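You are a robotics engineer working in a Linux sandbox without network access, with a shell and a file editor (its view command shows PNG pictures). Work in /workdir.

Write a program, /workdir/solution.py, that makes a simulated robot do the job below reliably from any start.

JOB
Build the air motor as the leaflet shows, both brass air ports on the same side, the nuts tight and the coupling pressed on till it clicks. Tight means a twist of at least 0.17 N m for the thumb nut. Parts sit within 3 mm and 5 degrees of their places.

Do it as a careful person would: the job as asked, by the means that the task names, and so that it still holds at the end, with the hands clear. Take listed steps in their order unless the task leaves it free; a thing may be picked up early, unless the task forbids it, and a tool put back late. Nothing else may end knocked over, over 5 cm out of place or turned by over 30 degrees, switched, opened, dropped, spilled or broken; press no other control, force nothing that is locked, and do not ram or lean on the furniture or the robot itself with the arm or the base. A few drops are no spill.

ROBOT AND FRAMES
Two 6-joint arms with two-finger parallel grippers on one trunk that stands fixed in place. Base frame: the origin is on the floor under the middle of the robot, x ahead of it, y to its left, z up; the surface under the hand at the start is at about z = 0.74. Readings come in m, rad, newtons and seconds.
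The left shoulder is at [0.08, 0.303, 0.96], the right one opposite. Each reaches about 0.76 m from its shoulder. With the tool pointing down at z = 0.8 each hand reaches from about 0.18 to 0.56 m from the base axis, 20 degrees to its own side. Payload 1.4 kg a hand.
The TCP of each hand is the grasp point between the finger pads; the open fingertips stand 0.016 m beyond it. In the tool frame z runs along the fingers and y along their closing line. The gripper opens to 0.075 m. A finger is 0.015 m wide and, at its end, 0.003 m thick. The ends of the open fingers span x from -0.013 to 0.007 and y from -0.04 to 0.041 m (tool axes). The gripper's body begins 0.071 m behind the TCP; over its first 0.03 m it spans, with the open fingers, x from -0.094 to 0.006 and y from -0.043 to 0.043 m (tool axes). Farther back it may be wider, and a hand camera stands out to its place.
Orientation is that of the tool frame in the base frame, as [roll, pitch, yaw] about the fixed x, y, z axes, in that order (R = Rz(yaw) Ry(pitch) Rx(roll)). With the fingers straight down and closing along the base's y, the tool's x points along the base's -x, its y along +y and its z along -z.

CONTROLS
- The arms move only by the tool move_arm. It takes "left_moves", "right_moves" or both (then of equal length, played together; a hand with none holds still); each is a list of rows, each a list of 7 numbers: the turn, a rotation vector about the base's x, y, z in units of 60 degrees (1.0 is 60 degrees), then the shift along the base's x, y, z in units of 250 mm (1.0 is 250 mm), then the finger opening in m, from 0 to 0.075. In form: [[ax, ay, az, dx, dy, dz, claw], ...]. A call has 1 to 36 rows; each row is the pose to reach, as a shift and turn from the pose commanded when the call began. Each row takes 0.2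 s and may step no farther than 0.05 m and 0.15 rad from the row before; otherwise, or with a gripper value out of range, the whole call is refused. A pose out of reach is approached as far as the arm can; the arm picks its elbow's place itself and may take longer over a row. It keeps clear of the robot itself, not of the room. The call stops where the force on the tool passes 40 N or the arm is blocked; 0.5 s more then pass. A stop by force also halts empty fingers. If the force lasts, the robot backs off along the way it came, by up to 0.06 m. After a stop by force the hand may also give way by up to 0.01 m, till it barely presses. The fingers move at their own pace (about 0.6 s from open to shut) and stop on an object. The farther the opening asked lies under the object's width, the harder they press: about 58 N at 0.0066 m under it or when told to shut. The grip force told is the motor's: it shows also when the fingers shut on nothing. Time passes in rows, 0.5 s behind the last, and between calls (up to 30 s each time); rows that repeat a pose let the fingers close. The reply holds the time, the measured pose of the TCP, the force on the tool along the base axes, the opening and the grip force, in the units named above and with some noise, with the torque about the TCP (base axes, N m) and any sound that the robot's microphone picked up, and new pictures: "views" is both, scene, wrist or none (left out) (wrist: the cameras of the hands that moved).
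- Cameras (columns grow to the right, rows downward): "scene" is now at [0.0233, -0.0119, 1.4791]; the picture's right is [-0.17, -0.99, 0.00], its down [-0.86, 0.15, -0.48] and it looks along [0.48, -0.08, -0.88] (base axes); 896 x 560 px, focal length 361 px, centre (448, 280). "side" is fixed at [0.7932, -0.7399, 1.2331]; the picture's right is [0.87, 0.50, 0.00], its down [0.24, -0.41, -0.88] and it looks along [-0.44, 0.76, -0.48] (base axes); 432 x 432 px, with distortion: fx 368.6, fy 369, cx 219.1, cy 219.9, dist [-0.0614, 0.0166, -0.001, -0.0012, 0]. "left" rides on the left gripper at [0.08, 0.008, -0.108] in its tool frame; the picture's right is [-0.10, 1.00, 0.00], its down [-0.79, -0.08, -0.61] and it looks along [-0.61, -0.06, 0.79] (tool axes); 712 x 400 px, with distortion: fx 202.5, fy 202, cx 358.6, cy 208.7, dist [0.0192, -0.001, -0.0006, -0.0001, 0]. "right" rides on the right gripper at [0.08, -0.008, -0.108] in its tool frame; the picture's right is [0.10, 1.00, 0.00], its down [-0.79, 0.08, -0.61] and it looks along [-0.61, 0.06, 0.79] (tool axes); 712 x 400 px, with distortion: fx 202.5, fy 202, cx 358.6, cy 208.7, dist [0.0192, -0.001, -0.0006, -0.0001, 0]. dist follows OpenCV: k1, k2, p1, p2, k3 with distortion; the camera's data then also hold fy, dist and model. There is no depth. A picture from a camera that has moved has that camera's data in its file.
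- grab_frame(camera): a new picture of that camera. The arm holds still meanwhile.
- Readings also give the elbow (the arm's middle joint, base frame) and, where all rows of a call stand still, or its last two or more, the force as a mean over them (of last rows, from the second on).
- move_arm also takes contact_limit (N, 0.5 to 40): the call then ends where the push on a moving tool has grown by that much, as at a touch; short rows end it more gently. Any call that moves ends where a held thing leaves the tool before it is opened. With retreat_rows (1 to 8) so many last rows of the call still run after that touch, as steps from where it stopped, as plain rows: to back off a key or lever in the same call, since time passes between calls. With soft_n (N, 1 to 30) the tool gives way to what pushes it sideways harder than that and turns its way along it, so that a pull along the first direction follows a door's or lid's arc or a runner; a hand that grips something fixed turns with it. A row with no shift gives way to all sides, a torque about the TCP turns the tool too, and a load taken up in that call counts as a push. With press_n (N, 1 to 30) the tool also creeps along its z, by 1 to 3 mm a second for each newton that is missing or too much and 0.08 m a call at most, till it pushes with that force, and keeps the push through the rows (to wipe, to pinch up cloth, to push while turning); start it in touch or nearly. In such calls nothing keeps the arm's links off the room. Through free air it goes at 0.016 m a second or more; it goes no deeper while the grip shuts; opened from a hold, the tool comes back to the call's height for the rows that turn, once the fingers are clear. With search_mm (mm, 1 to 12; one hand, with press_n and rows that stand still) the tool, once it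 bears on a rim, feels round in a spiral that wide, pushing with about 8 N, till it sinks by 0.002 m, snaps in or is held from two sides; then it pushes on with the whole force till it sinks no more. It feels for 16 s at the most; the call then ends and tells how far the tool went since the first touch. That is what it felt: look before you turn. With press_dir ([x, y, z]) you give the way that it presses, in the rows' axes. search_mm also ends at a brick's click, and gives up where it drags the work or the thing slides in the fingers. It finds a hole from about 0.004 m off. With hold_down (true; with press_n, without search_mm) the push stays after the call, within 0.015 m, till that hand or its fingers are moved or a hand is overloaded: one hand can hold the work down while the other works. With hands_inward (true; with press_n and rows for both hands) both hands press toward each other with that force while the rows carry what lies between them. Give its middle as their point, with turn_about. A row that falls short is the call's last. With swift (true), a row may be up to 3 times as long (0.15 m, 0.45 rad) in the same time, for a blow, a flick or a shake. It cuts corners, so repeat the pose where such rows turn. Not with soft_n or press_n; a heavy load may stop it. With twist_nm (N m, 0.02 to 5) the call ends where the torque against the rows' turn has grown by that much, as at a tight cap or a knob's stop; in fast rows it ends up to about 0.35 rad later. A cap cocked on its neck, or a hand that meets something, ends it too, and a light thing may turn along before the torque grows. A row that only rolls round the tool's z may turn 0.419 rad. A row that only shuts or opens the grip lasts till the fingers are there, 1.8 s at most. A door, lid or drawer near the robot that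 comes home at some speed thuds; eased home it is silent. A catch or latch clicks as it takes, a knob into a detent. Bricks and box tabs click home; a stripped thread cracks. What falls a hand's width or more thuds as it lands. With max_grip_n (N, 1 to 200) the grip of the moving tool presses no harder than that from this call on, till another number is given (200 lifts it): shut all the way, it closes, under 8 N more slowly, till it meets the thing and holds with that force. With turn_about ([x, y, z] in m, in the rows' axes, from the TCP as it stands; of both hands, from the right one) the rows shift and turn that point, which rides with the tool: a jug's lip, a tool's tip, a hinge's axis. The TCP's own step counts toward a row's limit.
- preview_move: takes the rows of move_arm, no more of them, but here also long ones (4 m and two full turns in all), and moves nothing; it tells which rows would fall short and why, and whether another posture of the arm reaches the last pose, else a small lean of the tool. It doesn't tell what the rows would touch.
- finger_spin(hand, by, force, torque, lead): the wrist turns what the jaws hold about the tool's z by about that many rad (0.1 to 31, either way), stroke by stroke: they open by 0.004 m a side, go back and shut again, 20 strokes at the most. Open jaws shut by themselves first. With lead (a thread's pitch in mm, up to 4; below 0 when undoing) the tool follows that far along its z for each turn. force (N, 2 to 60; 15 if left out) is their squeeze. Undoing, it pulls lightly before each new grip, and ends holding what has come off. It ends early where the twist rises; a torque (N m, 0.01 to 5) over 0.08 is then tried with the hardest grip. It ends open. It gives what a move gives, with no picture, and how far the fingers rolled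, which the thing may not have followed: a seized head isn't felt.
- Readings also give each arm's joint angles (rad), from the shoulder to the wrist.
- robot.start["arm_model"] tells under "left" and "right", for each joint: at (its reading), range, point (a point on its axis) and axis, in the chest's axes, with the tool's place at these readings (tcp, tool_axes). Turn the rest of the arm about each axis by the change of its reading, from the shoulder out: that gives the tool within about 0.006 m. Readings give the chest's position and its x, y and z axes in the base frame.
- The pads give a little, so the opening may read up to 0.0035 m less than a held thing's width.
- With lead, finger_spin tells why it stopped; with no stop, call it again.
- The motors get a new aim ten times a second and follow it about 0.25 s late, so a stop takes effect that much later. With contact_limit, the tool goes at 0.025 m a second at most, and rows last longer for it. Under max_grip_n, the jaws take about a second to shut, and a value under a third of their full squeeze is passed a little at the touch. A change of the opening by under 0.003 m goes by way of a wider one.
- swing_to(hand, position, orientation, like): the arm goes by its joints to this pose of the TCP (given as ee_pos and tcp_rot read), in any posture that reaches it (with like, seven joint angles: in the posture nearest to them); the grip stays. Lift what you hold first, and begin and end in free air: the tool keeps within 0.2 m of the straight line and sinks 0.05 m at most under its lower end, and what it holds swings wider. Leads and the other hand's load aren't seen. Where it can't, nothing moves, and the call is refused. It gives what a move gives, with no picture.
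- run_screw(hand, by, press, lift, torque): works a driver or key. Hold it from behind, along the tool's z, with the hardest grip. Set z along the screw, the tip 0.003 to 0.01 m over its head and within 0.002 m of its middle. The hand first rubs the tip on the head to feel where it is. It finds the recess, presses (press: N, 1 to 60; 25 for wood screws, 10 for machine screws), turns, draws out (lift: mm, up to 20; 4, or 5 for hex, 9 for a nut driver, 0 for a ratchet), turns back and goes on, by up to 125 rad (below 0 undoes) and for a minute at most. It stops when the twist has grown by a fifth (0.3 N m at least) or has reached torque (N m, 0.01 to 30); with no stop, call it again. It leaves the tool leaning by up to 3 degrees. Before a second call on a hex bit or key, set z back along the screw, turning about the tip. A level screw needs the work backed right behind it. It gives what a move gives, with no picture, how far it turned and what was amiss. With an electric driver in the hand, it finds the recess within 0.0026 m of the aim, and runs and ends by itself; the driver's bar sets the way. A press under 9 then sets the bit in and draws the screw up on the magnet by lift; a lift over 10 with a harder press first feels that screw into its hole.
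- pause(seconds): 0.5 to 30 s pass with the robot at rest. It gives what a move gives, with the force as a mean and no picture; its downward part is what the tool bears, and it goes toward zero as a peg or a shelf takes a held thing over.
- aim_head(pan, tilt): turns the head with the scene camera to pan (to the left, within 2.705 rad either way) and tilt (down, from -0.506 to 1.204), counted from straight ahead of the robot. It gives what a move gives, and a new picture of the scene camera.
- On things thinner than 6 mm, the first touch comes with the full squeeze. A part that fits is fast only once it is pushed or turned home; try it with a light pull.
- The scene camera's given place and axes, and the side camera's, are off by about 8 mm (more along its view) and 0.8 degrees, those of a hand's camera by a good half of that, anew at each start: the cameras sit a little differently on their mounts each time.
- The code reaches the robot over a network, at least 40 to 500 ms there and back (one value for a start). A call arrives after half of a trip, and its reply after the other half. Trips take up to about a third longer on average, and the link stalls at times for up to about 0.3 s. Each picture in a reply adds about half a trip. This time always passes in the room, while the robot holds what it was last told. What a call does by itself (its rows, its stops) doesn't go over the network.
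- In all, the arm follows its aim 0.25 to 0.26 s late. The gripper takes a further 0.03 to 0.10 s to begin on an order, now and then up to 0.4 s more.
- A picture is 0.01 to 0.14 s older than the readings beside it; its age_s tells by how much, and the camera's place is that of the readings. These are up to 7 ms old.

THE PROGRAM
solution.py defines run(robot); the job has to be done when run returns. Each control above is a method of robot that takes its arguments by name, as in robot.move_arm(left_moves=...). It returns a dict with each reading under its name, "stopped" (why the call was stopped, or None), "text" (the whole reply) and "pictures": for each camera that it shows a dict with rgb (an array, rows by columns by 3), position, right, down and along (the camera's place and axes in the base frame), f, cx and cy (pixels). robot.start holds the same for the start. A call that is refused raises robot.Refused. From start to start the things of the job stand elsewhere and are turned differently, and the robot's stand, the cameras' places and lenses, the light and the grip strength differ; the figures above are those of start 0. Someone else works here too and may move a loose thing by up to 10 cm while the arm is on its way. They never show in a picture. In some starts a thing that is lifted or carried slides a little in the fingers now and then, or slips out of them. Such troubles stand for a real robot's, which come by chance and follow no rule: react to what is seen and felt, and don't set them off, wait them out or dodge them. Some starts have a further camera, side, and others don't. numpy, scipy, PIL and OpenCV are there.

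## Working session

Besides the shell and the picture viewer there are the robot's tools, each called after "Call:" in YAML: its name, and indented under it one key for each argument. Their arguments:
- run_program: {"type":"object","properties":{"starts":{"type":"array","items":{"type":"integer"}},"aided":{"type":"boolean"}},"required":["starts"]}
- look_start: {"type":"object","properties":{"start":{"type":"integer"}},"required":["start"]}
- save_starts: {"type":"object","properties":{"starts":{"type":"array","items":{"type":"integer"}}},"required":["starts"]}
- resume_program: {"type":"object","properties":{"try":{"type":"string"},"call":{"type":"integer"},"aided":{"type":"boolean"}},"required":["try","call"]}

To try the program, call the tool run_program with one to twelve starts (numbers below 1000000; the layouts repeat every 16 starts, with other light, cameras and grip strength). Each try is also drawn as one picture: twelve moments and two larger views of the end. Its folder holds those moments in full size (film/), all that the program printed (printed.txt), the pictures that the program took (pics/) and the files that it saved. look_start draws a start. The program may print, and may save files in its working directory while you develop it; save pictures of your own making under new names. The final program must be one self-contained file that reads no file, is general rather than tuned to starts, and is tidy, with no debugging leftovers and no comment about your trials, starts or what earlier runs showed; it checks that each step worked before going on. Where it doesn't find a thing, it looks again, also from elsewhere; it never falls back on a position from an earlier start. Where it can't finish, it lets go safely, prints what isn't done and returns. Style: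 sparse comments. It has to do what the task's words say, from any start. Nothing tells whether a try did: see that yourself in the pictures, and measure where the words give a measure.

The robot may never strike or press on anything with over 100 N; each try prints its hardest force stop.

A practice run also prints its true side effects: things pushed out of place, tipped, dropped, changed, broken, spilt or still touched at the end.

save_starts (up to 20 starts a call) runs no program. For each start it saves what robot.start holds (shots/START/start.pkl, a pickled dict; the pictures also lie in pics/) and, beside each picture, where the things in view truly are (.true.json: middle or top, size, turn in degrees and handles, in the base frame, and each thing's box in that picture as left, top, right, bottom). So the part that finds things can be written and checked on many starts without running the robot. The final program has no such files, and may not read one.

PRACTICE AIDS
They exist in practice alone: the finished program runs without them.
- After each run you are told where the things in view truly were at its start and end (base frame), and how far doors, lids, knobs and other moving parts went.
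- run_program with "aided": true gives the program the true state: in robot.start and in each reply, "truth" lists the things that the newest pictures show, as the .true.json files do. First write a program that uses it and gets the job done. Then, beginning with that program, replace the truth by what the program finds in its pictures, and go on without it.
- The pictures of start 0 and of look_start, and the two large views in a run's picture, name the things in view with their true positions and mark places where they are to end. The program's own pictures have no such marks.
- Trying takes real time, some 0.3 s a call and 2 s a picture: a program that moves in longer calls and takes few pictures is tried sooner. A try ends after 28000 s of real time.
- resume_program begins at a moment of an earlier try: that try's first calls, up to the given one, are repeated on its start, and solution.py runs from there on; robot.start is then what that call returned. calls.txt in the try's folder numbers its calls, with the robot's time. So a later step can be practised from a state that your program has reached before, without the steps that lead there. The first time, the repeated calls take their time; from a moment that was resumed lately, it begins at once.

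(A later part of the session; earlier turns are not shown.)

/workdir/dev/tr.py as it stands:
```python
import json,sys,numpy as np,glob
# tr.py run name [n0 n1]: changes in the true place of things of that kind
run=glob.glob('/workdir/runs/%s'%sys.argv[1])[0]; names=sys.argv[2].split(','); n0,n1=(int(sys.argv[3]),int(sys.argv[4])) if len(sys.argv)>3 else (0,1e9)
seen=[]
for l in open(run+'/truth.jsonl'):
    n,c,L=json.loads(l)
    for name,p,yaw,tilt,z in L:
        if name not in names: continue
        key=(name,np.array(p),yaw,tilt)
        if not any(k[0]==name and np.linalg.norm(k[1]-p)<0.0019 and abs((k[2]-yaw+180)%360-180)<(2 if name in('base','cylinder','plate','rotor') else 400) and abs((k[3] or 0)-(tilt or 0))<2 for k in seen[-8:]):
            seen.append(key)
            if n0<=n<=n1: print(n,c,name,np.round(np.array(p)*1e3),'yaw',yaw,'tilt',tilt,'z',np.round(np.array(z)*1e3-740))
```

```bash
cd /workdir; cat src/c_vision.py src/d_filter.py
```

```text
# ---------------------------------------------------------------- pictures

HUES = {"green": (-128, 30, 0.12), "yellow": (-78, 20, 0.22), "orange": (-40, 20, 0.2),
        "red": (-3, 20, 0.2), "blue": (127, 28, 0.36)}


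class View:
    """One picture, taken by the camera frame `camera`."""

    def __init__(self, picture, camera):
        self.camera, self.rgb = camera, picture["rgb"]
        self.f = np.array([picture["f"], picture.get("fy", picture["f"])])
        self.c = np.array([picture["cx"], picture["cy"]]) - 0.4
        self.k = np.array(picture.get("dist", np.zeros(5)), float)
        self.size = np.array(self.rgb.shape[1::-1])
        ycc = cv2.cvtColor(self.rgb, cv2.COLOR_RGB2YCrCb).astype(np.float32) * np.float32([1, 1.3, 1.3])
        self.image = cv2.GaussianBlur(ycc, (0, 0), 0.5)
        self.maps = {}

    def pixels(self, C):
        p = np.clip(C[..., :2] / np.maximum(C[..., 2:], 1e-3), -3, 3)
        x, y = p[..., 0], p[..., 1]
        r = x * x + y * y
        k1, k2, p1, p2, _ = self.k
        g = 1 + k1 * r + k2 * r * r
        return self.c + self.f * np.stack([x * g + 2 * p1 * x * y + p2 * (r + 2 * x * x),
                                           y * g + p1 * (r + 2 * y * y) + 2 * p2 * x * y], -1)

    def project(self, P):
        return self.pixels(apply(inv(self.camera.pose()), P))

    def within(self, uv, border=3):
        return (uv > border).all(-1) & (uv < self.size - 1 - border).all(-1)

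    def on_plane(self, uv, z):
        """Where the rays of these pixels meet the level z."""
        uv = np.asarray(uv, float)
        ray = np.concatenate([(uv - self.c) / self.f, np.ones(uv.shape[:-1] + (1,))], -1)
        for _ in range(4):
            ray[..., :2] += (uv - self.pixels(ray)) / self.f
        T = self.camera.pose()
        ray = ray @ T[:3, :3].T
        return T[:3, 3] + ray * ((z - T[2, 3]) / np.minimum(ray[..., 2:], -1e-3))

    def sample(self, image, uv, how=cv2.INTER_LINEAR):
        uv = np.atleast_2d(uv).astype(np.float32)
        return cv2.remap(image, uv[..., 0], uv[..., 1], how, borderMode=cv2.BORDER_REPLICATE)

    def colour(self, name):
        """How much each pixel looks like that material, judged against the bench's own colour."""
        if not self.maps:
            log = np.log(cv2.GaussianBlur(self.rgb.astype(np.float32), (0, 0), 0.6) + 10)
            tone = np.dstack([log[..., 0] - log[..., 1], log[..., 2] - log[..., 1], log[..., 1]])
            uv = np.mgrid[4:self.size[0]:6, 4:self.size[1]:6].reshape(2, -1).T
            P, t = self.on_plane(uv, TABLE), tone[uv[:, 1], uv[:, 0]]
            t = t[(P[:, 0] > 0.2) & (P[:, 0] < 0.75) & (np.abs(P[:, 1]) < 0.55) & (t[:, 2] > np.log(60))]
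            t = t[(t[:, 1] - t[:, 0] < 0.6) & (t[:, 1] - t[:, 0] > np.quantile(t[:, 1] - t[:, 0], 0.7) - 0.08)] \
                if len(t) > 50 else t
            bench = np.median(t, 0) if len(t) > 50 else np.array([-0.1, 0.14, np.log(140)])
            a, b, light = np.moveaxis(tone - bench.astype(np.float32), 2, 0)
            self.tone = a, b, light
            hue, strength = np.degrees(np.arctan2(b + 0.13, a - 0.1)), np.hypot(b + 0.13, a - 0.1)
            for key, (middle, width, least) in HUES.items():
                self.maps[key] = (ramp(np.abs(wrap(hue - middle, 360)), width * 1.2, width * 0.7)
                                  * ramp(strength, least * 0.7, least * 1.3))
            plain = ramp(sum(self.maps.values()), 0.6, 0.1)
            grey = ramp(a - b, 0.06, 0.15) * plain
            self.maps["brass"] = ramp(np.abs(wrap(hue + 72, 360)), 36, 26) * ramp(strength, 0.13, 0.25)
            self.maps["bench"] = ramp(a - b, 0.16, 0.1)
            self.maps["dark"] = ramp(light, -0.55, -0.85) * plain
            self.maps["white"] = grey * ramp(light, 0.08, 0.25)
            self.maps["grey"] = grey * (1 - self.maps["dark"])
            self.maps["metal"] = self.maps["grey"] * (1 - 0.7 * self.maps["white"])
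        return self.maps[name].astype(np.float32)

    def responses(self):
        """Edge strength for eight directions of the edge's normal, blurred for the coarse search."""
        if not hasattr(self, "oriented"):
            image = cv2.GaussianBlur(self.image, (0, 0), 0.7)
            gx, gy = cv2.Sobel(image, -1, 1, 0, scale=1 / 8), cv2.Sobel(image, -1, 0, 1, scale=1 / 8)
            xx, xy, yy = ((u * v) @ np.ones(3, np.float32) for u, v in ((gx, gx), (gx, gy), (gy, gy)))
            maps = []
            for a in np.arange(8) * np.pi / 4:
                m = np.maximum(np.float32(np.cos(a)) * (xx - yy) + np.float32(2 * np.sin(a)) * xy, 0) / (xx + yy + 9)
                m = m * m
                maps.append(cv2.GaussianBlur(m - 0.5 * cv2.blur(m, (13, 13)), (0, 0), 0.9))
            self.oriented = np.pad(np.array(maps), ((0, 0), (PAD, PAD), (PAD, PAD)))
        return self.oriented

    def edges_near(self, uv, normal, sigma):
        """Offset along the normal, and strength, of the likeliest edge at each point."""
        reach = np.ceil(2.5 * sigma + 1)
        t = np.arange(-reach - 0.5, reach + 0.51, 0.5)
        line, along = uv[:, None] + normal[:, None] * t[:, None], (normal[:, ::-1] * [1, -1])[:, None]
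        profile = sum(self.sample(self.image, line + k * along, cv2.INTER_CUBIC) for k in (-0.8, 0, 0.8)) / 3
        g = norm(profile[:, 2:] - profile[:, :-2])
        t, mid = t[2:-2], g[:, 1:-1]
        score = ((mid >= g[:, :-2]) & (mid > g[:, 2:])) * np.sqrt(mid) * np.exp(-0.5 * (t / sigma) ** 2)
        k, i = score.argmax(1), np.arange(len(uv))
        a, b, c = g[i, k], g[i, k + 1], g[i, k + 2]
        offset = t[k] + np.clip(0.25 * (a - c) / np.minimum(a - 2 * b + c, -1e-6), -0.3, 0.3)
        return offset, np.where(score.max(1) > 0, b, 0)


PAD = 64


class Outline:
    """The edge points of a body that one view shows, with the body's expected pose rel in that view."""

    def __init__(self, view, body, others, where=None):
        self.view, self.body, shape = view, body, body.shape
        camera, T = view.camera.pose(), body.pose() if where is None else where
        self.rel, eye = inv(camera) @ T, apply(inv(T), camera[:3, 3])
        e = shape.edges(eye)
        if isinstance(shape, Shape):
            e = e[~shape.blocks(e[:, 10:], eye)]
        total = e[:, 9].sum() + 1e-9
        C = apply(self.rel, e[:, :3])
        e = e[(C[:, 2] > 0.02) & view.within(view.pixels(C))]
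        for other in others:
            if other is not body and len(e):
                U = inv(other.pose()) @ T
                a, b = apply(U, shape.middle) - other.shape.middle, apply(U, eye) - other.shape.middle
                nearest = a + (b - a) * np.clip(a @ (a - b) / ((b - a) @ (b - a)), 0, 1)
                if norm(nearest) < shape.span + other.shape.span:
                    e = e[~other.shape.blocks(apply(U, e[:, 10:]), apply(U, eye))]
        self.P, self.tangent, self.out, self.weight = e[:, :3], e[:, 3:6], e[:, 6:9], e[:, 9]
        self.seen = self.weight.sum() / total
        self.size = self.linear(self.rel)[3].sum() if len(e) else 0

    def linear(self, rel):
        """Pixels, edge normals, their change with the body's pose, and weights."""
        C = apply(rel, self.P)
        uv = self.view.pixels(C)
        D = (self.view.pixels(C[:, None] + 1e-5 * rel[:3, :3].T) - uv[:, None]) / 1e-5
        t = np.einsum("nji,nj->ni", D, self.tangent)
        normal = unit(t[:, ::-1] * [1, -1])
        g = np.einsum("nji,ni->nj", D, normal)
        sign = np.where((g * self.out).sum(1) < 0, -1, 1)[:, None]
        weight = self.weight * np.minimum(1, norm(t) * 0.8 * MM) * self.view.within(uv)
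        return uv, normal * sign, np.c_[g, np.cross(self.P, g)] * sign, weight

    def measure(self, rel, sigma):
        """Information matrix and vector on the pose at rel, and the share of edges found there."""
        uv, normal, J, weight = self.linear(rel)
        offset, strength = self.view.edges_near(uv, normal, sigma)
        clear = strength ** 2 / (strength ** 2 + 20)
        share = (weight * clear / (1 + (offset / 0.9) ** 4)).sum() / (weight.sum() + 1e-9)
        w = weight * clear / (1 + (offset / (0.6 * sigma)) ** 2) ** 1.5 / 0.8 ** 2
        # Blur makes a thing look a little fatter or thinner; that unknown is taken out.
        J = np.c_[J, self.weight >= 1]
        H, b = J.T @ (J * w[:, None]), J.T @ (w * offset)
        k = H[:6, 6] / (H[6, 6] + 1 / 0.2 ** 2)
        return H[:6, :6] - np.outer(k, H[6, :6]), b[:6] - k * b[6], share

    def settle(self, rel, prior, sigmas):
        """The best pose near rel, given the inverse covariance around the expected pose."""
        for sigma in sigmas:
            H, b, share = self.measure(rel, sigma)
            rel = nudge(rel, np.linalg.solve(H + prior, b - prior @ twist(self.rel, rel)))
        return rel, share

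    def tint(self, rel, reach=0):
        """How well the body's colour fills its outline, for each shift up to reach pixels."""
        shape = self.body.shape
        if shape.colour is None:
            return np.zeros((2 * reach + 1, 2 * reach + 1), np.float32)
        polygons = [self.view.pixels(apply(rel, blob)) for blob in shape.blobs]
        uv = np.vstack(polygons)
        lo = np.clip(uv.min(0) - 6, 0, self.view.size - 2).astype(int)
        hi = np.clip(uv.max(0) + 7, lo + 1, self.view.size).astype(int)
        mask = np.zeros((hi - lo)[::-1], np.uint8)
        for p in polygons:
            cv2.fillConvexPoly(mask, cv2.convexHull(np.round((p - lo) * 8).astype(np.int32)), 1, shift=3)
        ring = cv2.dilate(mask, np.ones((9, 9), np.uint8)) - cv2.dilate(mask, np.ones((3, 3), np.uint8))
        kernel = mask / (mask.sum() + 1.0) - 0.7 * ring / (ring.sum() + 1.0)
        area = np.pad(self.view.colour(shape.colour), reach)[lo[1]:hi[1] + 2 * reach, lo[0]:hi[0] + 2 * reach]
        return cv2.matchTemplate(area, kernel.astype(np.float32), cv2.TM_CCORR)

    def search(self, cov, keep=3):
        """Likely poses within the covariance, as (score, pose), by sliding the outline over the picture."""
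        uv, normal, J, weight = self.linear(self.rel)
        centre = np.average(self.P, 0, weight + 1e-9)
        at = self.view.pixels(apply(self.rel, centre))
        G = np.array([self.view.pixels(apply(nudge(self.rel, d), centre)) - at for d in np.eye(6) * 1e-5]).T / 1e-5
        S = G @ cov @ G.T + 0.3 * np.eye(2)
        K = cov @ G.T @ np.linalg.inv(S)
        root = np.linalg.cholesky(cov - K @ G @ cov + 1e-12 * np.eye(6))
        size, ways = np.linalg.eigh((J @ root).T @ (J @ root * weight[:, None]) / (weight.sum() + 1e-9))
        steps = [np.linspace(-2, 2, 2 * n + 1) * (n > 0)
                 for n in np.minimum(np.sqrt(np.maximum(size, 0)) * 2 / 1.6, [0, 0, 0, 1, 2, 5]).astype(int)]
        trials = np.array(np.meshgrid(*steps)).reshape(6, -1).T
        trials = trials[np.argsort(norm(trials))[:45]]
        reach = int(np.clip(3 * np.sqrt(np.linalg.eigvalsh(S)[1]), 2, PAD - 1))
        shifts = np.moveaxis(np.mgrid[-reach:reach + 1, -reach:reach + 1][::-1], 0, 2)
        ground = 0.5 * self.tint(self.rel, reach) - 0.012 * np.einsum("...i,ij,...j", shifts, np.linalg.inv(S), shifts)
        pick = np.searchsorted(np.cumsum(weight), (np.arange(110) + 0.5) / 110 * weight.sum())
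        pick = np.minimum(pick, len(weight) - 1)
        ways_of = np.round(np.arctan2(normal[pick, 1], normal[pick, 0]) / (np.pi / 8)).astype(int) % 8
        maps, found = self.view.responses(), []
        for trial in trials:
            d = root @ ways @ trial
            p = self.view.pixels(apply(nudge(self.rel, d), self.P[pick]))
            p = np.round(np.clip(p, 0, self.view.size - 1)).astype(int) + PAD - reach
            score = sum(maps[k, y:y + 2 * reach + 1, x:x + 2 * reach + 1] for k, (x, y) in zip(ways_of, p))
            score = 1.6 * score / len(pick) + ground - 0.008 * trial @ trial
            i = np.unravel_index(score.argmax(), score.shape)
            found.append((score[i], d, shifts[i]))
        best = []
        for score, d, shift in sorted(found, key=lambda f: -f[0])[:keep]:
            move = K @ shift
            for _ in range(2):
                move += K @ (at + shift - self.view.pixels(apply(nudge(self.rel, d + move), centre)))
            best.append((score, nudge(self.rel, d + move)))
        return best


# ---------------------------------------------------------------- the filter

class Filter:
    """Covariance P over all unknowns; x is the correction that is not yet taken into them."""

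    def __init__(self):
        self.x, self.P, self.frames = np.zeros(0), np.zeros((0, 0)), []

    def add(self, frame, sd):
        n = len(self.x)
        self.x = np.pad(self.x, (0, len(sd)))
        self.P = np.pad(self.P, (0, len(sd)))
        self.P[n:, n:] = np.diag(np.square(sd))
        self.frames.append(frame)
        return slice(n, n + len(sd))

    def solve(self, terms):
        """Sets x from terms (A, H, z) with H A x = z, and returns the covariance that would follow."""
        if not terms:
            self.x[:] = 0
            return self.P
        A, z = np.vstack([t[0] for t in terms]), np.concatenate([t[2] for t in terms])
        HA = np.vstack([t[1] @ t[0] for t in terms])
        gain = self.P @ A.T @ np.linalg.inv(np.eye(len(z)) + HA @ self.P @ A.T)
        self.x = gain @ z
        P = self.P - gain @ HA @ self.P
        return (P + P.T) / 2

    def commit(self, terms):
        self.P = self.solve(terms)
        for frame in self.frames:
            frame.commit()
        self.x[:] = 0

    def between(self, a, b):
        """Pose of b in a's frame, and its change with the unknowns."""
        rel = inv(a.pose()) @ b.pose()
        return rel, b.jacobian() - adjoint(inv(rel)) @ a.jacobian()

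    def constrain(self, a, b, error, sd):
        """Takes in that error(pose of b in a's frame) is zero, to within sd."""
        rel, A = self.between(a, b)
        e = np.atleast_1d(error(rel))
        D = np.array([np.atleast_1d(error(nudge(rel, d))) - e for d in np.eye(6) * 1e-6]).T / 1e-6
        H = np.diag(1 / np.square(np.broadcast_to(sd, e.shape)))
        self.commit([(D @ A, H, -H @ e)])


class Frame:
    """An uncertain pose relative to a parent frame."""

    def __init__(self, filt, parent, rel, sd, shape=None, name=""):
        self.filter, self.parent, self.rel, self.shape, self.name = filt, parent, rel, shape, name
        self.i = filt.add(self, sd)

    def local(self):
        return nudge(self.rel, self.filter.x[self.i])

    def commit(self):
        self.rel = self.local()

    def pose(self):
        return self.local() if self.parent is None else self.parent.pose() @ self.local()

    def jacobian(self):
        J = np.zeros((6, len(self.filter.x)))
        if self.parent is not None:
            J = adjoint(inv(self.local())) @ self.parent.jacobian()
        J[:, self.i] += np.eye(6)
        return J

    def loosen(self, sd, axes=None):
        """Adds uncertainty, given in the body's own axes or in those of the world pose `axes`."""
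        self.filter.P[self.i, self.i] += self.variance(sd, axes)

    def variance(self, sd, axes=None):
        A = np.eye(6) if axes is None else adjoint(inv(self.pose()) @ axes)
        return A @ np.diag(np.square(sd)) @ A.T

    def turn(self, R):
        A, P = adjoint(pose(R.T)), self.filter.P
        P[self.i] = A @ P[self.i]
        P[:, self.i] = P[:, self.i] @ A.T
        self.rel = self.rel @ pose(R)

    def rides_on(self, other):
        return self is other or isinstance(self.parent, Frame) and self.parent.rides_on(other)

    def reset(self, parent, rel, sd):
        self.parent, self.rel = parent, rel
        self.filter.P[self.i] = self.filter.P[:, self.i] = 0
        self.loosen(sd)

    def attach(self, parent):
        """Hands the frame to another parent without moving it."""
        rel, A = self.filter.between(parent, self)
        P = self.filter.P
        P[self.i] = A @ P
        P[:, self.i] = P @ A.T
        self.parent, self.rel = parent, rel


def rigid(T):
    u, _, v = np.linalg.svd(T[:3, :3])
    return pose(u @ v, T[:3, 3])


def told_pose(picture):
    return rigid(pose(np.array([picture[k] for k in ("right", "down", "along")]).T, picture["position"]))


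def read_pose(reply, side):
    return pose(Rotation.from_euler("xyz", reply[side + "_tcp_rot"]).as_matrix(), reply[side + "_ee_pos"])
```

```bash
cd /workdir; cat src/e_scene.py src/e_sweep.py; cat dev/hook.py dev/util.py dev/full.py
```

```text
class ToolFrame:
    """Where a hand truly is: its reading, plus errors of the joints (fixed, sagging, wandering) and of the mounts."""
    FIXED, SAG, WANDER, SHOULDER, FLANGE = slice(0, 6), slice(6, 10), slice(10, 16), slice(16, 22), slice(22, 28)
    DRIFT = 0.15 * DEG

    def __init__(self, filt, side, reply):
        self.filter, self.side, self.shape, self.name = filt, side, Gripper(), side
        sd = np.r_[np.array([0.8, 1, 1, 3, 3, 3.5, 0.3, 0.3, 0.3, 0.4]) * DEG, [self.DRIFT] * 6,
                   spread(4, 0.6), spread(0.6, 0.5)]
        self.i, self.errors, self.q, self.key = filt.add(self, sd), np.zeros(len(sd)), None, None
        self.errors[self.SAG] = np.array([0.3, 0.25, 0.45, 1.2]) * DEG
        # The arm is set up so that the joint errors shift the tool little in the middle of its range.
        q = joints(side, pose(DOWN, SHOULDER[side] * [0, 0.7, 0] + [0.38, 0, 0.85]))
        mix = np.eye(len(sd))
        mix[16:19, self.FIXED] = -DOWN @ jacobian(side, q)[:3]
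        filt.P[self.i, self.i] = mix @ filt.P[self.i, self.i] @ mix.T
        self.read(reply)

    def read(self, reply):
        self.reading, self.shape.gap = read_pose(reply, self.side), reply[self.side + "_finger_gap"]
        q = joints(self.side, self.reading)
        if q is not None:
            if self.q is not None:
                self.forget(np.exp(-np.abs(q - self.q) / 0.5 - np.abs(q - self.q).max() / 3))
            self.q = q

    def forget(self, stay):
        i, P, stay = np.arange(28)[self.WANDER] + self.i.start, self.filter.P, np.broadcast_to(stay, 6)
        self.errors[self.WANDER] *= stay
        P[i] *= stay[:, None]
        P[:, i] *= stay
        P[i, i] += (1 - stay ** 2) * self.DRIFT ** 2

    def design(self, q):
        T, points, axes = chain(self.side, q)
        hand = apply(T, [-0.04, 0, -0.11])
        levers = [(0.3 * points[2] + 0.4 * points[3] + 0.3 * hand - points[1]) / 0.3,
                  (0.5 * points[3] + 0.4 * hand - 0.9 * points[2]) / 0.25, (hand - points[3]) / 0.1, (hand - points[4]) / 0.1]
        sag = np.zeros((6, 4))
        sag[1:5] = np.diag([r[0] * a[1] - r[1] * a[0] for r, a in zip(levers, axes[1:])])
        return np.hstack([np.eye(6), sag, np.eye(6)])

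    def mounts(self, e):
        shoulder = pose(None, SHOULDER[self.side])
        return nudge(shoulder, e[self.SHOULDER]) @ inv(shoulder), nudge(np.eye(4), e[self.FLANGE])

    def true_pose(self, q):
        e = self.errors + self.filter.x[self.i]
        stand, flange = self.mounts(e)
        return stand @ forward(self.side, q + self.design(q) @ e[:16]) @ flange

    def joints_for(self, T):
        """The joint readings at which the hand is truly at T, and the room left to the joints' ends."""
        stand, flange = self.mounts(self.errors)
        true = joints(self.side, inv(stand) @ T @ inv(flange))
        if slack(true) < -0.2:
            return None, -1.0
        q = true - self.design(true - self.errors[self.FIXED]) @ self.errors[:16]
        return q, min(slack(q), slack(true) + 0.02, 6 * trunk_room(self.side, forward(self.side, q)))

    def pose(self):
        key = self.q.tobytes() + (self.errors + self.filter.x[self.i]).tobytes()
        if key != self.key:
            self.key, self.cached = key, self.true_pose(self.q)
        return self.cached

    def jacobian(self):
        J = np.zeros((6, len(self.filter.x)))
        J[:, self.i] = np.hstack([jacobian(self.side, self.q) @ self.design(self.q),
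                                  adjoint(inv(self.pose()) @ pose(None, SHOULDER[self.side])), np.eye(6)])
        return J

    def commit(self):
        self.errors += self.filter.x[self.i]


def term(filt, outline, rel, sigma):
    """What one outline, fitted at rel, says about the filter's unknowns."""
    now, A = filt.between(outline.view.camera, outline.body)
    H, b, _ = outline.measure(rel, sigma)
    soft = np.linalg.inv(np.eye(6) + H @ np.diag(spread(0.06, 0.1) ** 2))
    return A, soft @ H, soft @ (b + H @ (twist(now, rel) + A @ filt.x))


class Match:
    def __init__(self, outline, rel, prior):
        self.outline = outline
        self.rel, self.share = outline.settle(rel, prior, (2, 1.6, 1.3, 1))
        d = twist(outline.rel, self.rel)
        self.tint, self.surprise = outline.tint(self.rel)[0, 0], d @ prior @ d
        self.merit = self.share + 0.5 * self.tint
        self.score = self.merit - 0.008 * self.surprise
        self.place = outline.view.camera.pose() @ self.rel


def locate(view, body, others, cov, places=(None,)):
    """The best match of a body near its expected pose, or near one of several; None if it is out of sight."""
    cov = cov + np.diag(spread(0.15, 0.15) ** 2)
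    found = []
    for place in places:
        outline = Outline(view, body, others, place)
        if outline.size > 8:
            found += [(score, outline, rel) for score, rel in outline.search(cov, 3 if len(places) == 1 else 1)]
    taken = [apply(inv(view.camera.pose()), t.pose()[:3, 3]) for t in others if t is not body and t.name == body.name]
    found = sorted((f for f in found if all(norm(f[2][:3, 3] - p) > body.shape.radius for p in taken)), key=lambda f: -f[0])
    return max((Match(outline, rel, np.linalg.inv(cov)) for _, outline, rel in found[:4]),
               key=lambda m: m.score, default=None)


class Scene:
    """All that is known about the bench."""

    def __init__(self):
        self.filter = Filter()
        self.world = Frame(self.filter, None, np.eye(4), np.zeros(6))
        self.things, self.tools, self.walls = [], [], np.zeros((0, 3))

    def add(self, kind, T, sd):
        thing = Frame(self.filter, None, T, sd, SHAPES[kind], kind)
        thing.port = thing.nearest = 0.0
        self.things.append(thing)
        return thing

    def all(self, kind):
        return [t for t in self.things if t.name == kind]

    def cloud(self, near, reach=0.3, without=None):
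        clouds = [self.walls]
        for thing in self.things:
            T = thing.pose()
            if not thing.rides_on(without) and norm(T[:3, 3] - near) < reach + thing.shape.span:
                clouds.append(apply(T, thing.shape.skin))
        P = np.vstack(clouds)
        return P[norm(P - near) < reach]

    def doubt(self, camera, body, P=None):
        A = self.filter.between(camera, body)[1]
        return A @ (self.filter.P if P is None else P) @ A.T

    def has_moved(self, view, thing, freedom):
        """Tries whether a thing is seen better with that much more variance, and if so grants it."""
        others = self.things + self.tools
        part = max((t for t in self.things if t.rides_on(thing) and (t is thing or t.name in ("cylinder", "plate"))),
                   key=lambda t: Outline(view, t, others).size * DISTINCT.get(t.shape.colour, 1))
        cov, A = self.doubt(view.camera, part), adjoint(inv(part.pose()) @ thing.pose())
        near = locate(view, part, others, cov)
        if near is None or near.share > 0.85 and near.surprise < 8:
            return False
        wide = locate(view, part, others, cov + A @ freedom @ A.T) or near
        d = twist(wide.outline.rel, wide.rel)
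        odd = d @ np.linalg.solve(cov + np.diag(spread(0.3, 1) ** 2), d) > 12
        if odd and wide.share > 0.55 and wide.merit > max(0.68, near.merit + 0.05 - 0.004 * near.surprise):
            note("  MOVED", thing.name, part.name, f6(d), "%.2f > %.2f" % (wide.merit, near.merit))
            self.filter.P[thing.i, thing.i] += freedom
            return True
        return False

    def fit(self, view, wanted=(), extra=3):
        """Corrects the filter by one view, from the wanted things and a few landmarks. Returns the matches."""
        filt, others, camera = self.filter, self.things + self.tools, view.camera
        ranked = []
        for thing in self.things:
            if thing in wanted or not isinstance(thing.parent, ToolFrame):
                C = apply(inv(camera.pose()) @ thing.pose(), thing.shape.middle)
                if C[2] > 0.02 and view.within(view.pixels(C), -40):
                    outline = Outline(view, thing, others)
                    if outline.seen > (0.08 if thing in wanted else 0.4):
                        ranked.append((outline.size * outline.seen * DISTINCT.get(thing.shape.colour, 1), thing))
        ranked = [thing for _, thing in sorted(ranked, key=lambda r: -r[0])]
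        marks = [thing for thing in ranked if thing not in wanted][:extra]
        terms, P, found = [], filt.P, {}
        for thing in ranked + [t for t in ranked[:2] if t in wanted]:
            if thing not in found and (thing in wanted or thing in marks):
                cov = self.doubt(camera, thing, P)
                match = locate(view, thing, others, cov)
                least = (0.52 if thing in wanted else 0.65) + 0.2 * ramp(np.sqrt(np.trace(cov[:3, :3])), 0.004, 0.015)
                if match and match.share > 0.42 and match.score > least:
                    found[thing] = match
                    terms.append(term(filt, match.outline, match.rel, 1))
                    P = filt.solve(terms)
        outlines = [Outline(view, thing, others) for thing in found]
        for sigma in (1.3, 1, 1):
            terms = [term(filt, o, filt.between(camera, o.body)[0], sigma) for o in outlines if o.size > 4]
            filt.solve(terms)
        filt.commit(terms)
        for thing in found:
            if thing.name in PORTS:
                thing.port += self.port_sign(view, thing, 1) - self.port_sign(view, thing, -1)
        return found

    def port_sign(self, view, thing, side):
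        """Brass seen on one flank of a part, less a share of what a port there would show, in square mm."""
        T, eye, (half, level) = thing.pose() @ pose(np.diag([side, side, 1])), view.camera.pose()[:3, 3], PORTS[thing.name]
        across = np.linspace(-half, half, 5)
        P = apply(T, np.array(block(across, [-30.2], level + across) + block(across, [-29], [level + half + 1.2])) * MM)
        facing = unit(eye - P) @ T[:3, :3]
        area = np.r_[-facing[:25, 1] * 0.16 * half ** 2, facing[25:, 2] * half] * view.within(view.project(P))
        for other in self.things + self.tools:
            U = inv(T if other is thing else other.pose())
            area *= ~other.shape.blocks(apply(U, P), apply(U, eye))
        rim = view.project(apply(T, np.array(block((-8, 8), (-32, -25), (level - 8, level + 8))) * MM))
        mask = cv2.fillConvexPoly(np.zeros(view.size[::-1], np.uint8), cv2.convexHull(np.round(rim).astype(np.int32)), 1)
        for other in self.all("nut") + self.all("vane"):
            rim = np.clip(view.project(apply(other.pose(), other.shape.corners)), -2000, 2000).round().astype(np.int32)
            cv2.polylines(cv2.fillConvexPoly(mask, cv2.convexHull(rim), 0), [cv2.convexHull(rim)], True, 0, 5)
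        expected, pixel = np.maximum(area, 0).sum(), apply(inv(view.camera.pose()), P[12])[2] / view.f[0] / MM
        brass = (view.colour("brass") * mask).sum() * pixel ** 2
        return (min(brass, 0.7 * expected + 5) - 0.2 * expected) / max(pixel, 1)


DISTINCT = {"metal": 0.4, "orange": 0.5, "white": 0.15}
PORTS = {"base": (4, 8), "cylinder": (5, 20)}
# ---------------------------------------------------------------- finding things anywhere on the bench

CELL = 0.004
GRID = np.stack(np.meshgrid(np.arange(0.1, 0.95, CELL), np.arange(-0.72, 0.72, CELL), indexing="ij"), -1)
COUNTS = {"cylinder": 1, "plate": 1, "nut": 2, "coupling": 1, "bearing": 2, "bearing rack": 1, "vane rack": 1,
          "base": 1, "rotor": 1}
LEANS = [np.eye(3), *(rot(27 * DEG * rz(a)[0]) for a in np.arange(6) * np.pi / 3)]


def from_above(view, image, height=0.0):
    """A picture laid out over the grid of the bench."""
    C = apply(inv(view.camera.pose()), np.dstack([GRID, np.full(GRID.shape[:2], TABLE + height)]))
    uv = view.pixels(C)
    return view.sample(image, uv) * (view.within(uv) & (C[..., 2] > 0.03))


def largest(mask):
    count, labels, stats, _ = cv2.connectedComponentsWithStats(mask.astype(np.uint8), connectivity=4)
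    return (labels == 1 + stats[1:, 4].argmax() if count > 1 else labels > 0).astype(np.uint8)


def round_kernel(size):
    return cv2.getStructuringElement(cv2.MORPH_ELLIPSE, (int(size / CELL) | 1,) * 2)


def free_bench(view):
    """The part of the grid that is bench top, and points on the leaflet that stands on it."""
    bench = (from_above(view, view.colour("bench")) > 0.5).astype(np.uint8)
    bench = largest(cv2.morphologyEx(bench, cv2.MORPH_OPEN, round_kernel(0.012)))
    rim = max(cv2.findContours(bench, cv2.RETR_EXTERNAL, cv2.CHAIN_APPROX_SIMPLE)[0], key=len)
    bench = cv2.fillPoly(bench, [rim], 1)
    whole = cv2.fillPoly(0 * bench, [cv2.convexHull(rim)], 1)
    notch = (whole > bench) & (GRID[..., 0] > 0.4)
    notch = cv2.morphologyEx(notch.astype(np.uint8), cv2.MORPH_OPEN, round_kernel(0.06))
    leaflet = largest(notch * cv2.dilate((from_above(view, view.colour("white")) > 0.5).astype(np.uint8), round_kernel(0.1)))
    foot = GRID[leaflet > cv2.erode(leaflet, round_kernel(0.012), borderValue=1)][::3]
    back = np.r_[0.4 * unit(foot.sum(0)), 1]
    walls = np.vstack([np.c_[foot, np.full(len(foot), TABLE)] + h * back for h in np.arange(0, 0.29, 0.02)])
    bench = whole * cv2.morphologyEx(bench, cv2.MORPH_CLOSE, round_kernel(0.1), borderValue=0) > leaflet
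    return cv2.erode(bench.astype(np.uint8), round_kernel(0.02)), walls


def in_picture(view, region):
    """The pixels that show a region of the grid."""
    uv = np.stack(np.meshgrid(*(np.arange(1.5, n, 4) for n in view.size)), -1)
    cell = ((view.on_plane(uv, TABLE)[..., :2] - GRID[0, 0]) / CELL).astype(np.float32)
    return cv2.resize(cv2.remap(region.astype(np.float32), cell[..., 1], cell[..., 0], cv2.INTER_LINEAR), view.size)


def peaks(view, shape, others, allowed, count):
    """Places on the bench where the picture has a blob of the shape's colour and size."""
    plain = shape.colour in ("metal", "white")
    image = view.colour("grey" if plain else shape.colour) * in_picture(view, allowed)
    for other in others:
        if isinstance(other.shape, Shape) and (plain or other.shape.colour == shape.colour):
            for blob in other.shape.blobs:
                rim = cv2.convexHull(np.round(view.project(apply(other.pose(), blob))).astype(np.int32))
                cv2.polylines(cv2.fillConvexPoly(image, rim, 0), [rim], True, 0, 3)
    level = from_above(view, image, 0.022 if shape.colour == "red" else min(shape.middle[2], 0.03))
    width = min(shape.radius, 0.06) / CELL / 1.6
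    score = (cv2.GaussianBlur(level, (0, 0), width) - 0.7 * cv2.GaussianBlur(level, (0, 0), 3 * width)) * allowed
    score *= score >= cv2.dilate(score, round_kernel(shape.radius + 0.01))
    found, least = [], max(0.04, 0.2 * score.max())
    while len(found) < count and score.max() > least:
        found.append(GRID[np.unravel_index(score.argmax(), score.shape)])
        score[norm(GRID - found[-1]) < max(0.02, 1.2 * shape.radius)] = 0
    return found


def rests(kind, fallen=False):
    """The ways a thing may lie, as poses over the place of its middle."""
    shape = SHAPES[kind]
    step = 15 * DEG if shape.colour == "white" else 30 * DEG
    poses = [pose(rz(a), UP * TABLE) for a in np.arange(0, shape.period or step, step)]
    if kind == "bearing":
        poses = [pose(R, UP * (TABLE + 0.02)) for R in LEANS]
    return poses


def detect(view, kind, others, allowed, count=4):
    """Matches of a kind of thing within a region, the best first."""
    shape, found = SHAPES[kind], []
    sd = spread([max(4, shape.radius / MM / 8)] * 2 + [0.5], [0.5, 0.5, 4 if shape.colour == "white" else 9])
    body = Frame(Filter(), None, np.eye(4), sd, shape, kind)
    for x, y in peaks(view, shape, others, allowed, count):
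        match = locate(view, body, others, np.diag(sd ** 2), [shifted(T, [x, y, 0]) for T in rests(kind)])
        if match and match.share > 0.5 and match.score > 0.75 and all(
                norm(match.place[:3, 3] - m.place[:3, 3]) > 0.012 for m in found):
            found.append(match)
    return sorted(found, key=lambda m: -m.score)
# ---- dev hook
np.set_printoptions(precision=3,suppress=True,linewidth=170)
_log=open('dev.log','a',buffering=1)
_tl=open('truth.jsonl','a',buffering=1); RING=[]
class Spy:
    def __init__(s,robot,n=0): s.r=robot; s.n=n; s.start=robot.start; s.Refused=robot.Refused; s.clock=0; s.truth=None; s.all={}
    def __getattr__(s,k):
        f=getattr(s.r,k)
        def g(**kw):
            r=f(**kw); s.n+=1; s.clock=r.get('clock',s.clock); s.truth=r.get('truth',s.truth); s.all.update({(t['name'],*np.round(t['centre'][:2],2)):t for t in r.get('truth',[])})
            if r.get('truth'): print(json.dumps([s.n,s.clock,[[t['name'].split()[-1],t['centre'],t.get('yaw'),t.get('tilt'),t['foot_top_z']] for t in r['truth']]]),file=_tl)
            extra=[l for l in r['text'].split('\n') if not l.startswith(('left_','right_','clock','chest','head','left joints','right joints','truth'))]
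            if k!='grab_frame' and (extra or r['stopped']): note('  <%s>'%k,extra)
            return r
        return g
SPY=None
def note(*w):
    print('%4d %6.1f'%(SPY.n,SPY.clock),*w,file=_log)
    if w[0] in ('TROUBLE','FAILED'):
        for n,b in RING: open('v%04d.pkl'%n,'wb').write(b)
        RING.clear(); checkpoint(SPY.job,'trouble')
_fit=Scene.fit
def err(t):
    if not SPY.truth or "rack" in t.name: return ''
    c=apply(t.pose(),[0,-0.0015*(t.name in('base','cylinder')),t.shape.height/2]); L=[x for x in SPY.truth if x['name'].split()[-1]==t.name]
    if not L: return '?'
    x=min(L,key=lambda x:norm(c-x['centre'])); return 'E%s%s z%.0f-%.0f'%(t.name[:2],mm(c-x['centre']),*(np.array(x['foot_top_z'])*1e3-740))+(' t%s'%x['tilt'] if x['tilt'] else '')+(' y%.0f'%(wrap(heading(t.pose())-x['yaw']*DEG,t.shape.period)/DEG) if t.shape.period else '')
def _spyfit(s,view,wanted=(),extra=3):
    kw=dict(extra=extra)
    snap=io.BytesIO(); _P(snap).dump((s,view,wanted,kw)); open('v%04d.pkl'%SPY.n,'wb').write(snap.getvalue()) if SNAP else 0
    RING.append((SPY.n,snap.getvalue())); del RING[:-5]
    t0=time.time(); before=view.camera.pose(); rel={t:inv(before)@t.pose() for t in wanted}; found=_fit(s,view,wanted,**kw); after=view.camera.pose()
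    outs=[Outline(view,t,s.things+s.tools) for t in dict.fromkeys([*found,*wanted])]
    note('  look',getattr(view.camera.parent,'side','head')[0],'%.1fs'%(time.time()-t0),' '.join('%s%s %.2f/%.2f/%.0f'%(t.name[:4],'*'*(t in wanted),m.share,m.tint,m.surprise) for t,m in found.items()),'MISS' if set(wanted)-set(found) else '',*[t.name for t in wanted if t not in found],
         *['| d%s %s'%(t.name[:3],f6(twist(rel[t],inv(after)@t.pose()))) for t in wanted[:1]],*[err(t) for t in wanted[:2]])
    cv2.imwrite('raw%04d.png'%SPY.n,view.rgb[...,::-1]) if SNAP else 0; cv2.imwrite('o%04d.jpg'%SPY.n,draw(view,[(o,o.rel) for o in outs if len(o.P)]),[1,90])
    return found
Scene.fit=_spyfit
SNAP=False
_play=Arm.play
def _spyplay(s,commands,opening=None,**kw):
    r=_play(s,commands,opening,**kw)
    with open('moves.pkl','ab') as f: pickle.dump(dict(n=SPY.n,side=s.side,cmd=s.command,read=s.tool.reading,F=r[s.side+'_wrist_force'],Tq=r[s.side+'_torque'],held=s.held and s.held.name,kw=kw,true=s.pose()),f)
    return r
Arm.play=_spyplay
def checkpoint(job,name=''):
    save(job,'ck%d.pkl'%SPY.n); note('CHECKPOINT',SPY.n,name)
def from_truth(job,T):
    sc=job.scene
    for n in 'base cylinder plate rotor nut coupling bearing vane'.split():
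        for t in T.get(n,[]):
            Tt=pose(rz(t['yaw']*DEG),[*t['centre'][:2],t['foot_top_z'][0]])
            if n in('base','cylinder'): Tt=Tt@pose(None,[0,0.0015,0])
            sc.add(n,Tt,spread([0.6,0.6,0.05 if n not in('bearing','vane') else 0.3],[0.05,0.05,0.5 if SHAPES[n].period else 0.01] if n!='vane' else [1.5,1,1]))
    v=np.mean([t['centre'] for t in T['vane']],0); a=rz(T['vane'][0]['yaw']*DEG)
    sc.add('vane rack',pose(a,[*v[:2],0.74]),spread([1,1,0.05],[0.05,0.05,0.5]))
    b=np.mean([t['centre'] for t in T['bearing']],0)
    sc.add('bearing rack',pose(a,np.r_[b[:2],0.74]+a@[0,0.03,0]),spread([1,1,0.05],[0.05,0.05,0.5]))
    sc.walls=np.array([[0.71+0.6*z,y,0.74+z] for z in np.arange(0,0.27,0.02) for y in np.arange(-0.2,0.2,0.02)])
def state(arm): 
    r=arm.reply; s=arm.side
    return 'read-cmd %s F %s Tq %s gap %.4f'%(mm(arm.tool.reading[:3,3]-arm.command[:3,3]),r[s+'_wrist_force'],r[s+'_torque'],r[s+'_finger_gap'])
def begin(robot,resume=None):
    global SPY
    SPY=Spy(robot,int(resume.split('ck')[-1][:-4]) if resume else 0)
    SPY.job=load('/workdir/runs/'+resume,SPY) if resume else Job(SPY)
    return SPY.job
def draw(v,outs,s=2,box=None):
    im=cv2.resize(v.rgb[...,::-1],None,fx=s,fy=s,interpolation=cv2.INTER_CUBIC)
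    for o,rel in outs:
        for p,w in zip(v.pixels(apply(rel,o.P)),o.weight): cv2.circle(im,tuple(np.round(((p+0.5)*s-0.5)*16).astype(int).tolist()),8*(s>3)+4,(0,0,255) if w>=1 else (0,255,255),-1,cv2.LINE_AA,4)
    return im if box is None else im[box[1]*s:box[3]*s,box[0]*s:box[2]*s]
def truth(r):
    T={}
    for t in r['truth']: T.setdefault(t['name'].split()[-1],[]).append(t)
    return T
def f6(d): return np.round(np.asarray(d)*[1e3,1e3,1e3,57.3,57.3,57.3],1).tolist()
def mm(p): return np.round(np.asarray(p)*1e3,1).tolist()
def show(T): return '%s yaw %.1f lean %.1f'%(mm(T[:3,3]),heading(T)/DEG,lean(T)/DEG)
class Fx:
    def __init__(s,T,shape=None,name=''): s.T=T; s.shape=shape; s.name=name
    def pose(s): return s.T
import pickle,io,time,json,os
class _P(pickle.Pickler):
    def persistent_id(s,o):
        if isinstance(o,Shape): return 'shape:'+[k for k,v in SHAPES.items() if v is o][0]
        if type(o).__name__=='Spy': return 'robot:'
        if isinstance(o,type) and globals().get(o.__name__) is o and o.__module__==Scene.__module__: return 'class:'+o.__name__
        if isinstance(o,View): o.maps={}; o.__dict__.pop('oriented',None); o.__dict__.pop('tone',None)
class _U(pickle.Unpickler):
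    robot=None
    def persistent_load(s,p):
        k,n=p.split(':'); return SHAPES[n] if k=='shape' else globals()[n] if k=='class' else s.robot
def save(o,path):
    with open(path,'wb') as f: _P(f).dump(o)
def load(path,robot=None):
    with open(path,'rb') as f:
        u=_U(f); u.robot=robot; return u.load()
import traceback
def run(robot):
    start=int(os.getcwd().split('start')[-1]) if 'start' in os.getcwd() else -1
    job=begin(robot,RESUME)
    try:
        if not RESUME:
            job.done=0; job.survey(); job.choose_site(); checkpoint(job,'survey')
            for t in job.scene.things: note('   ',t.name,show(t.pose()),'port %.0f'%t.port,err(t))
        for name,step in list(job.steps())[job.done:UPTO]:
            note('STEP',name)
            job.attempt(step); job.done+=1; checkpoint(job,'after '+name)
        job.clear_hands(); note('DONE'); print('DONE')
    except Exception as e:
        note('FAILED',traceback.format_exc()); print('FAILED at',job.done,repr(e))
```

```bash
cd /workdir; ls runs | tail -12; for s in 20; do tail -40 runs/033_start$s/dev.log | cut -c1-260; done; ls runs/033_start20
```

```text
032_start7
032_start8
033_start16
033_start18
033_start19
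033_start20
033_start21
033_start23
033_start26
033_start27
033_start30
033_start31
   3    6.2   look h 2.0s cyli* 0.91/0.72/1 plat* 0.88/0.86/0 bear* 0.79/0.56/0 bear* 0.78/0.65/8 base* 0.79/0.73/0 nut* 0.76/0.67/0 coup* 0.85/0.43/0 nut* 0.85/0.75/0 roto* 0.83/0.49/1 vane* 0.86/0.36/0 bear* 0.93/0.62/0  | dcyl [-0.2, 1.5, -2.3, 0.4, -0.1, -
   5   14.0   look l 0.7s cyli* 0.64/0.92/7 plat 0.82/0.87/2 bear 0.71/0.36/5 base 0.79/0.41/11 nut 0.84/0.87/10 nut 0.78/0.63/0  | dcyl [17.1, -2.5, 18.0, 6.8, -4.6, -0.6] Ecy[1.8, -5.1, -0.1] z0-40 y0
   8   21.2   look r 1.0s plat 0.85/0.93/2 bear 0.72/0.21/0 nut* 0.85/0.87/3 base 0.85/0.52/1 vane 0.71/0.29/3 bear 0.77/0.38/2  | dnut [-3.4, 3.0, -7.6, -2.3, 1.2, 1.7] Enu[1.2, -6.4, 0.0] z0-26
  10   23.8   look r 0.4s bear 0.74/0.21/1 base 0.83/0.51/1 vane* 0.68/0.37/2 vane 0.88/0.65/2 vane 0.91/0.61/0 vane 0.94/0.59/0  | dvan [-1.2, 0.7, -0.7, 0.1, 0.0, 0.2] 
  10   23.8   look r 0.3s vane* 0.88/0.65/0 vane* 0.91/0.61/0 vane* 0.94/0.59/0 vane* 0.93/0.60/0  | dvan [-0.0, -0.1, 0.0, -0.2, 0.0, -0.2] Eva[2.3, -6.8, 0.5] z6-45 y-0 Eva[2.3, -6.4, 0.5] z6-45 y0
  12   27.7   look r 0.5s plat 0.88/0.90/1 nut* 0.83/0.87/0 cyli 0.84/0.68/2 base 0.76/0.50/0 vane 0.78/0.29/1  | dnut [1.1, 1.9, 1.8, 0.3, 0.1, 0.2] Enu[1.0, -4.0, -0.0] z0-26
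  14   30.8   look r 2.3s plat* 0.76/0.88/3 cyli 0.82/0.89/1 base 0.76/0.43/1 bear 0.69/0.22/0 roto 0.76/0.20/1 vane 0.91/0.66/1  | dpla [-0.9, -1.4, -0.2, -0.0, 0.1, -0.1] Epl[1.8, -4.1, 0.0] z0-14 y-0
  17   40.5   look l 3.0s base* 0.63/0.65/2 nut 0.79/0.85/5 vane 0.63/0.35/3 vane 0.80/0.57/1 vane 0.76/0.43/1 vane 0.81/0.43/0  | dbas [-0.9, -0.7, -3.4, 0.0, 0.0, 0.3] Eba[1.7, -0.9, -0.0] z0-82 y179
  17   40.5   FLIP base -60.763719615172064
  19   44.0   look l 1.7s bear 0.65/0.46/2 base 0.82/0.43/2 bear* 0.84/0.39/3 vane 0.87/0.54/0 vane 0.86/0.42/0 vane 0.73/0.16/0  | dbea [-1.6, -1.8, -0.0, 0.0, 0.0, -0.2] 
  19   44.0   look l 0.6s bear* 0.84/0.39/1  | dbea [-0.1, -0.1, 0.1, 0.0, -0.0, 0.0] 
  21   47.8   look l 1.1s cyli 0.82/0.92/1 plat 0.85/0.92/1 roto* 0.70/0.23/1 coup 0.81/0.64/0 base 0.83/0.43/1 bear 0.70/0.32/0  | drot [0.9, 0.4, -0.1, 0.1, 0.1, 0.8] Ero[2.7, -1.9, -0.6] z0-77 y-1
  23   51.2   look l 2.3s bear 0.63/0.46/2 base 0.80/0.45/1 bear 0.84/0.38/1 vane 0.88/0.54/0 vane 0.83/0.44/0 
  23   51.2   look l 0.3s bear* 0.65/0.47/1  | dbea [0.6, -0.4, -1.1, -1.4, 3.4, 0.0] Ebe[3.9, -3.6, -1.1] z26-34
  25   56.0   look l 2.6s bear 0.67/0.47/1 coup 0.83/0.63/2 roto 0.71/0.32/5 bear 0.83/0.35/3 
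  25   56.0   look l 1.0s bear* 0.71/0.46/0  | dbea [0.3, 0.2, -0.2, -0.9, 1.5, 0.0] Ebe[3.6, -3.3, -0.8] z26-34
  25   56.0   bearing [528.5, 190.6, 765.2] yaw -0.0 lean 1.7
  27   60.8   look l 1.2s bear 0.61/0.47/1 base 0.85/0.45/2 bear 0.84/0.34/0 vane 0.92/0.64/0 
  27   60.8   look l 0.5s bear* 0.76/0.21/1  | dbea [0.0, 0.0, 0.0, 0.0, 0.0, 0.0] Ebe[18.4, -1.9, -21.7] z26-34
  29   65.5   look l 0.8s bear 0.66/0.45/1 coup 0.81/0.63/1 roto 0.73/0.41/1 bear 0.89/0.44/3 
  29   65.5   look l 0.0s  MISS bearing | dbea [0.0, 0.0, 0.0, 0.0, 0.0, 0.0] Ebe[17.7, -0.9, -21.1] z26-34
  29   65.5 FAILED Traceback (most recent call last):
  File "solution.py", line 2204, in run
    job.done=0; job.survey(); job.choose_site(); checkpoint(job,'survey')
                ~~~~~~~~~~^^
  File "solution.py", line 1425, in survey
    self.study(thing)
    ~~~~~~~~~~^^^^^^^
  File "solution.py", line 1454, in study
    raise Trouble("the %s is not to be seen" % thing.name)
<run_path>.Trouble: the bearing is not to be seen

  29   65.5 CHECKPOINT 29 trouble
calls.txt
ck29.pkl
dev.log
film
film.png
moves.pkl
o0003.jpg
o0005.jpg
o0008.jpg
o0010.jpg
o0012.jpg
o0014.jpg
o0017.jpg
o0019.jpg
o0021.jpg
o0023.jpg
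o0025.jpg
o0027.jpg
o0029.jpg
pics
printed.txt
solution.py
truth.jsonl
v0025.pkl
v0027.pkl
v0029.pkl
```

```bash
cd /workdir; cat dev/mont.py; python3 dev/tr.py 033_start20 bearing; grep -v "^ *[0-9]* *[0-9.]*   look" runs/033_start20/printed.txt | tail -5; head -c 1500 runs/033_start20/truth.jsonl
```

```text
import sys,cv2,numpy as np,glob
# mont.py run n1 n2 ... [box=x0,y0,x1,y1 in original px] [s=scale] [raw=1] [c=cols]
run=sorted(glob.glob('/workdir/runs/%s*'%sys.argv[1]))[0]; o=dict(a.split('=') for a in sys.argv[2:] if '=' in a); ns=[int(a) for a in sys.argv[2:] if '=' not in a]
box=[int(v) for v in o.get('box','276,120,436,260').split(',')]; s=float(o.get('s',3)); c=int(o.get('c',3)); ims=[]
for n in ns:
    if 'raw' in o:
        p=sorted(glob.glob(run+'/raw%04d.png'%n))[0]; im=cv2.imread(p); k=1
    else: im=cv2.imread(run+'/o%04d.jpg'%n); k=2
    im=cv2.resize(im[box[1]*k:box[3]*k,box[0]*k:box[2]*k],None,fx=s/k,fy=s/k,interpolation=cv2.INTER_CUBIC if s>=k else cv2.INTER_AREA)
    if 'g' in o: im=(255*(im/255.)**float(o['g'])).astype(np.uint8)
    cv2.putText(im,str(n),(4,14),0,0.5,(255,255,255)); ims.append(im)
while len(ims)%c: ims.append(ims[0]*0)
cv2.imwrite('/workdir/w/a.png',np.vstack([np.hstack(ims[i:i+c]) for i in range(0,len(ims),c)]))
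1 3.2 bearing [525. 194. 770.] yaw -98.0 tilt 0 z [26. 34.]
1 3.2 bearing [525. 145. 770.] yaw -90.0 tilt 0 z [26. 34.]
FAILED at 0 Trouble('the bearing is not to be seen')
[1, 3.2, [["base", [0.547, 0.023, 0.781], 19.0, 0, [0.74, 0.822]], ["cylinder", [0.367, 0.156, 0.76], -72.0, 0, [0.74, 0.78]], ["rotor", [0.381, 0.283, 0.779], 139.0, 0, [0.74, 0.817]], ["plate", [0.427, -0.051, 0.747], -164.0, 0, [0.74, 0.754]], ["bearing", [0.525, 0.194, 0.77], -98.0, 0, [0.766, 0.774]], ["bearing", [0.525, 0.145, 0.77], -90.0, 0, [0.766, 0.774]], ["vane", [0.52, -0.15, 0.765], 0.0, 0, [0.746, 0.785]], ["vane", [0.52, -0.19, 0.765], 0.0, 0, [0.746, 0.785]], ["vane", [0.52, -0.23, 0.765], 0.0, 0, [0.746, 0.785]], ["vane", [0.52, -0.27, 0.765], 0.0, 0, [0.746, 0.785]], ["nut", [0.436, -0.251, 0.753], -169.0, 0, [0.74, 0.766]], ["nut", [0.267, -0.066, 0.753], -32.0, 0, [0.74, 0.766]], ["coupling", [0.41, 0.346, 0.756], 3.0, 0, [0.74, 0.772]]]]
[2, 5.0, [["base", [0.547, 0.023, 0.781], 19.0, 0, [0.74, 0.822]], ["cylinder", [0.367, 0.156, 0.76], -72.0, 0, [0.74, 0.78]], ["rotor", [0.381, 0.283, 0.779], 139.0, 0, [0.74, 0.817]], ["plate", [0.427, -0.051, 0.747], -164.0, 0, [0.74, 0.754]], ["bearing", [0.525, 0.194, 0.77], -98.0, 0, [0.766, 0.774]], ["bearing", [0.525, 0.145, 0.77], -90.0, 0, [0.766, 0.774]], ["vane", [0.52, -0.15, 0.765], 0.0, 0, [0.746, 0.785]], ["vane", [0.52, -0.19, 0.765], 0.0, 0, [0.746, 0.785]], ["vane", [0.52, -0.23, 0.765], 0.0, 0, [0.746, 0.785]], ["vane", [0.52, -0.27, 0.765], 0.0, 0, [0.746, 0.785]], ["nut", [0.436, -0.251, 0.753], -169.0, 0, [0.74, 0.766]], ["nut", [0.267, -0.066, 0.753], -32.0, 0, [0.74, 0.766]], ["coupling", [0.41, 
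```

View /workdir/runs/033_start20/o0027.jpg

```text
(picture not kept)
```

```bash
cd /workdir; python3 dev/mont.py 033_start20 3 box=240,130,440,260 s=5 c=1; cp w/a.png w/b.png; python3 dev/mont.py 033_start20 5 8 10 14 17 19 box=0,0,712,300 s=1 c=2
```

```text
(no output)
```

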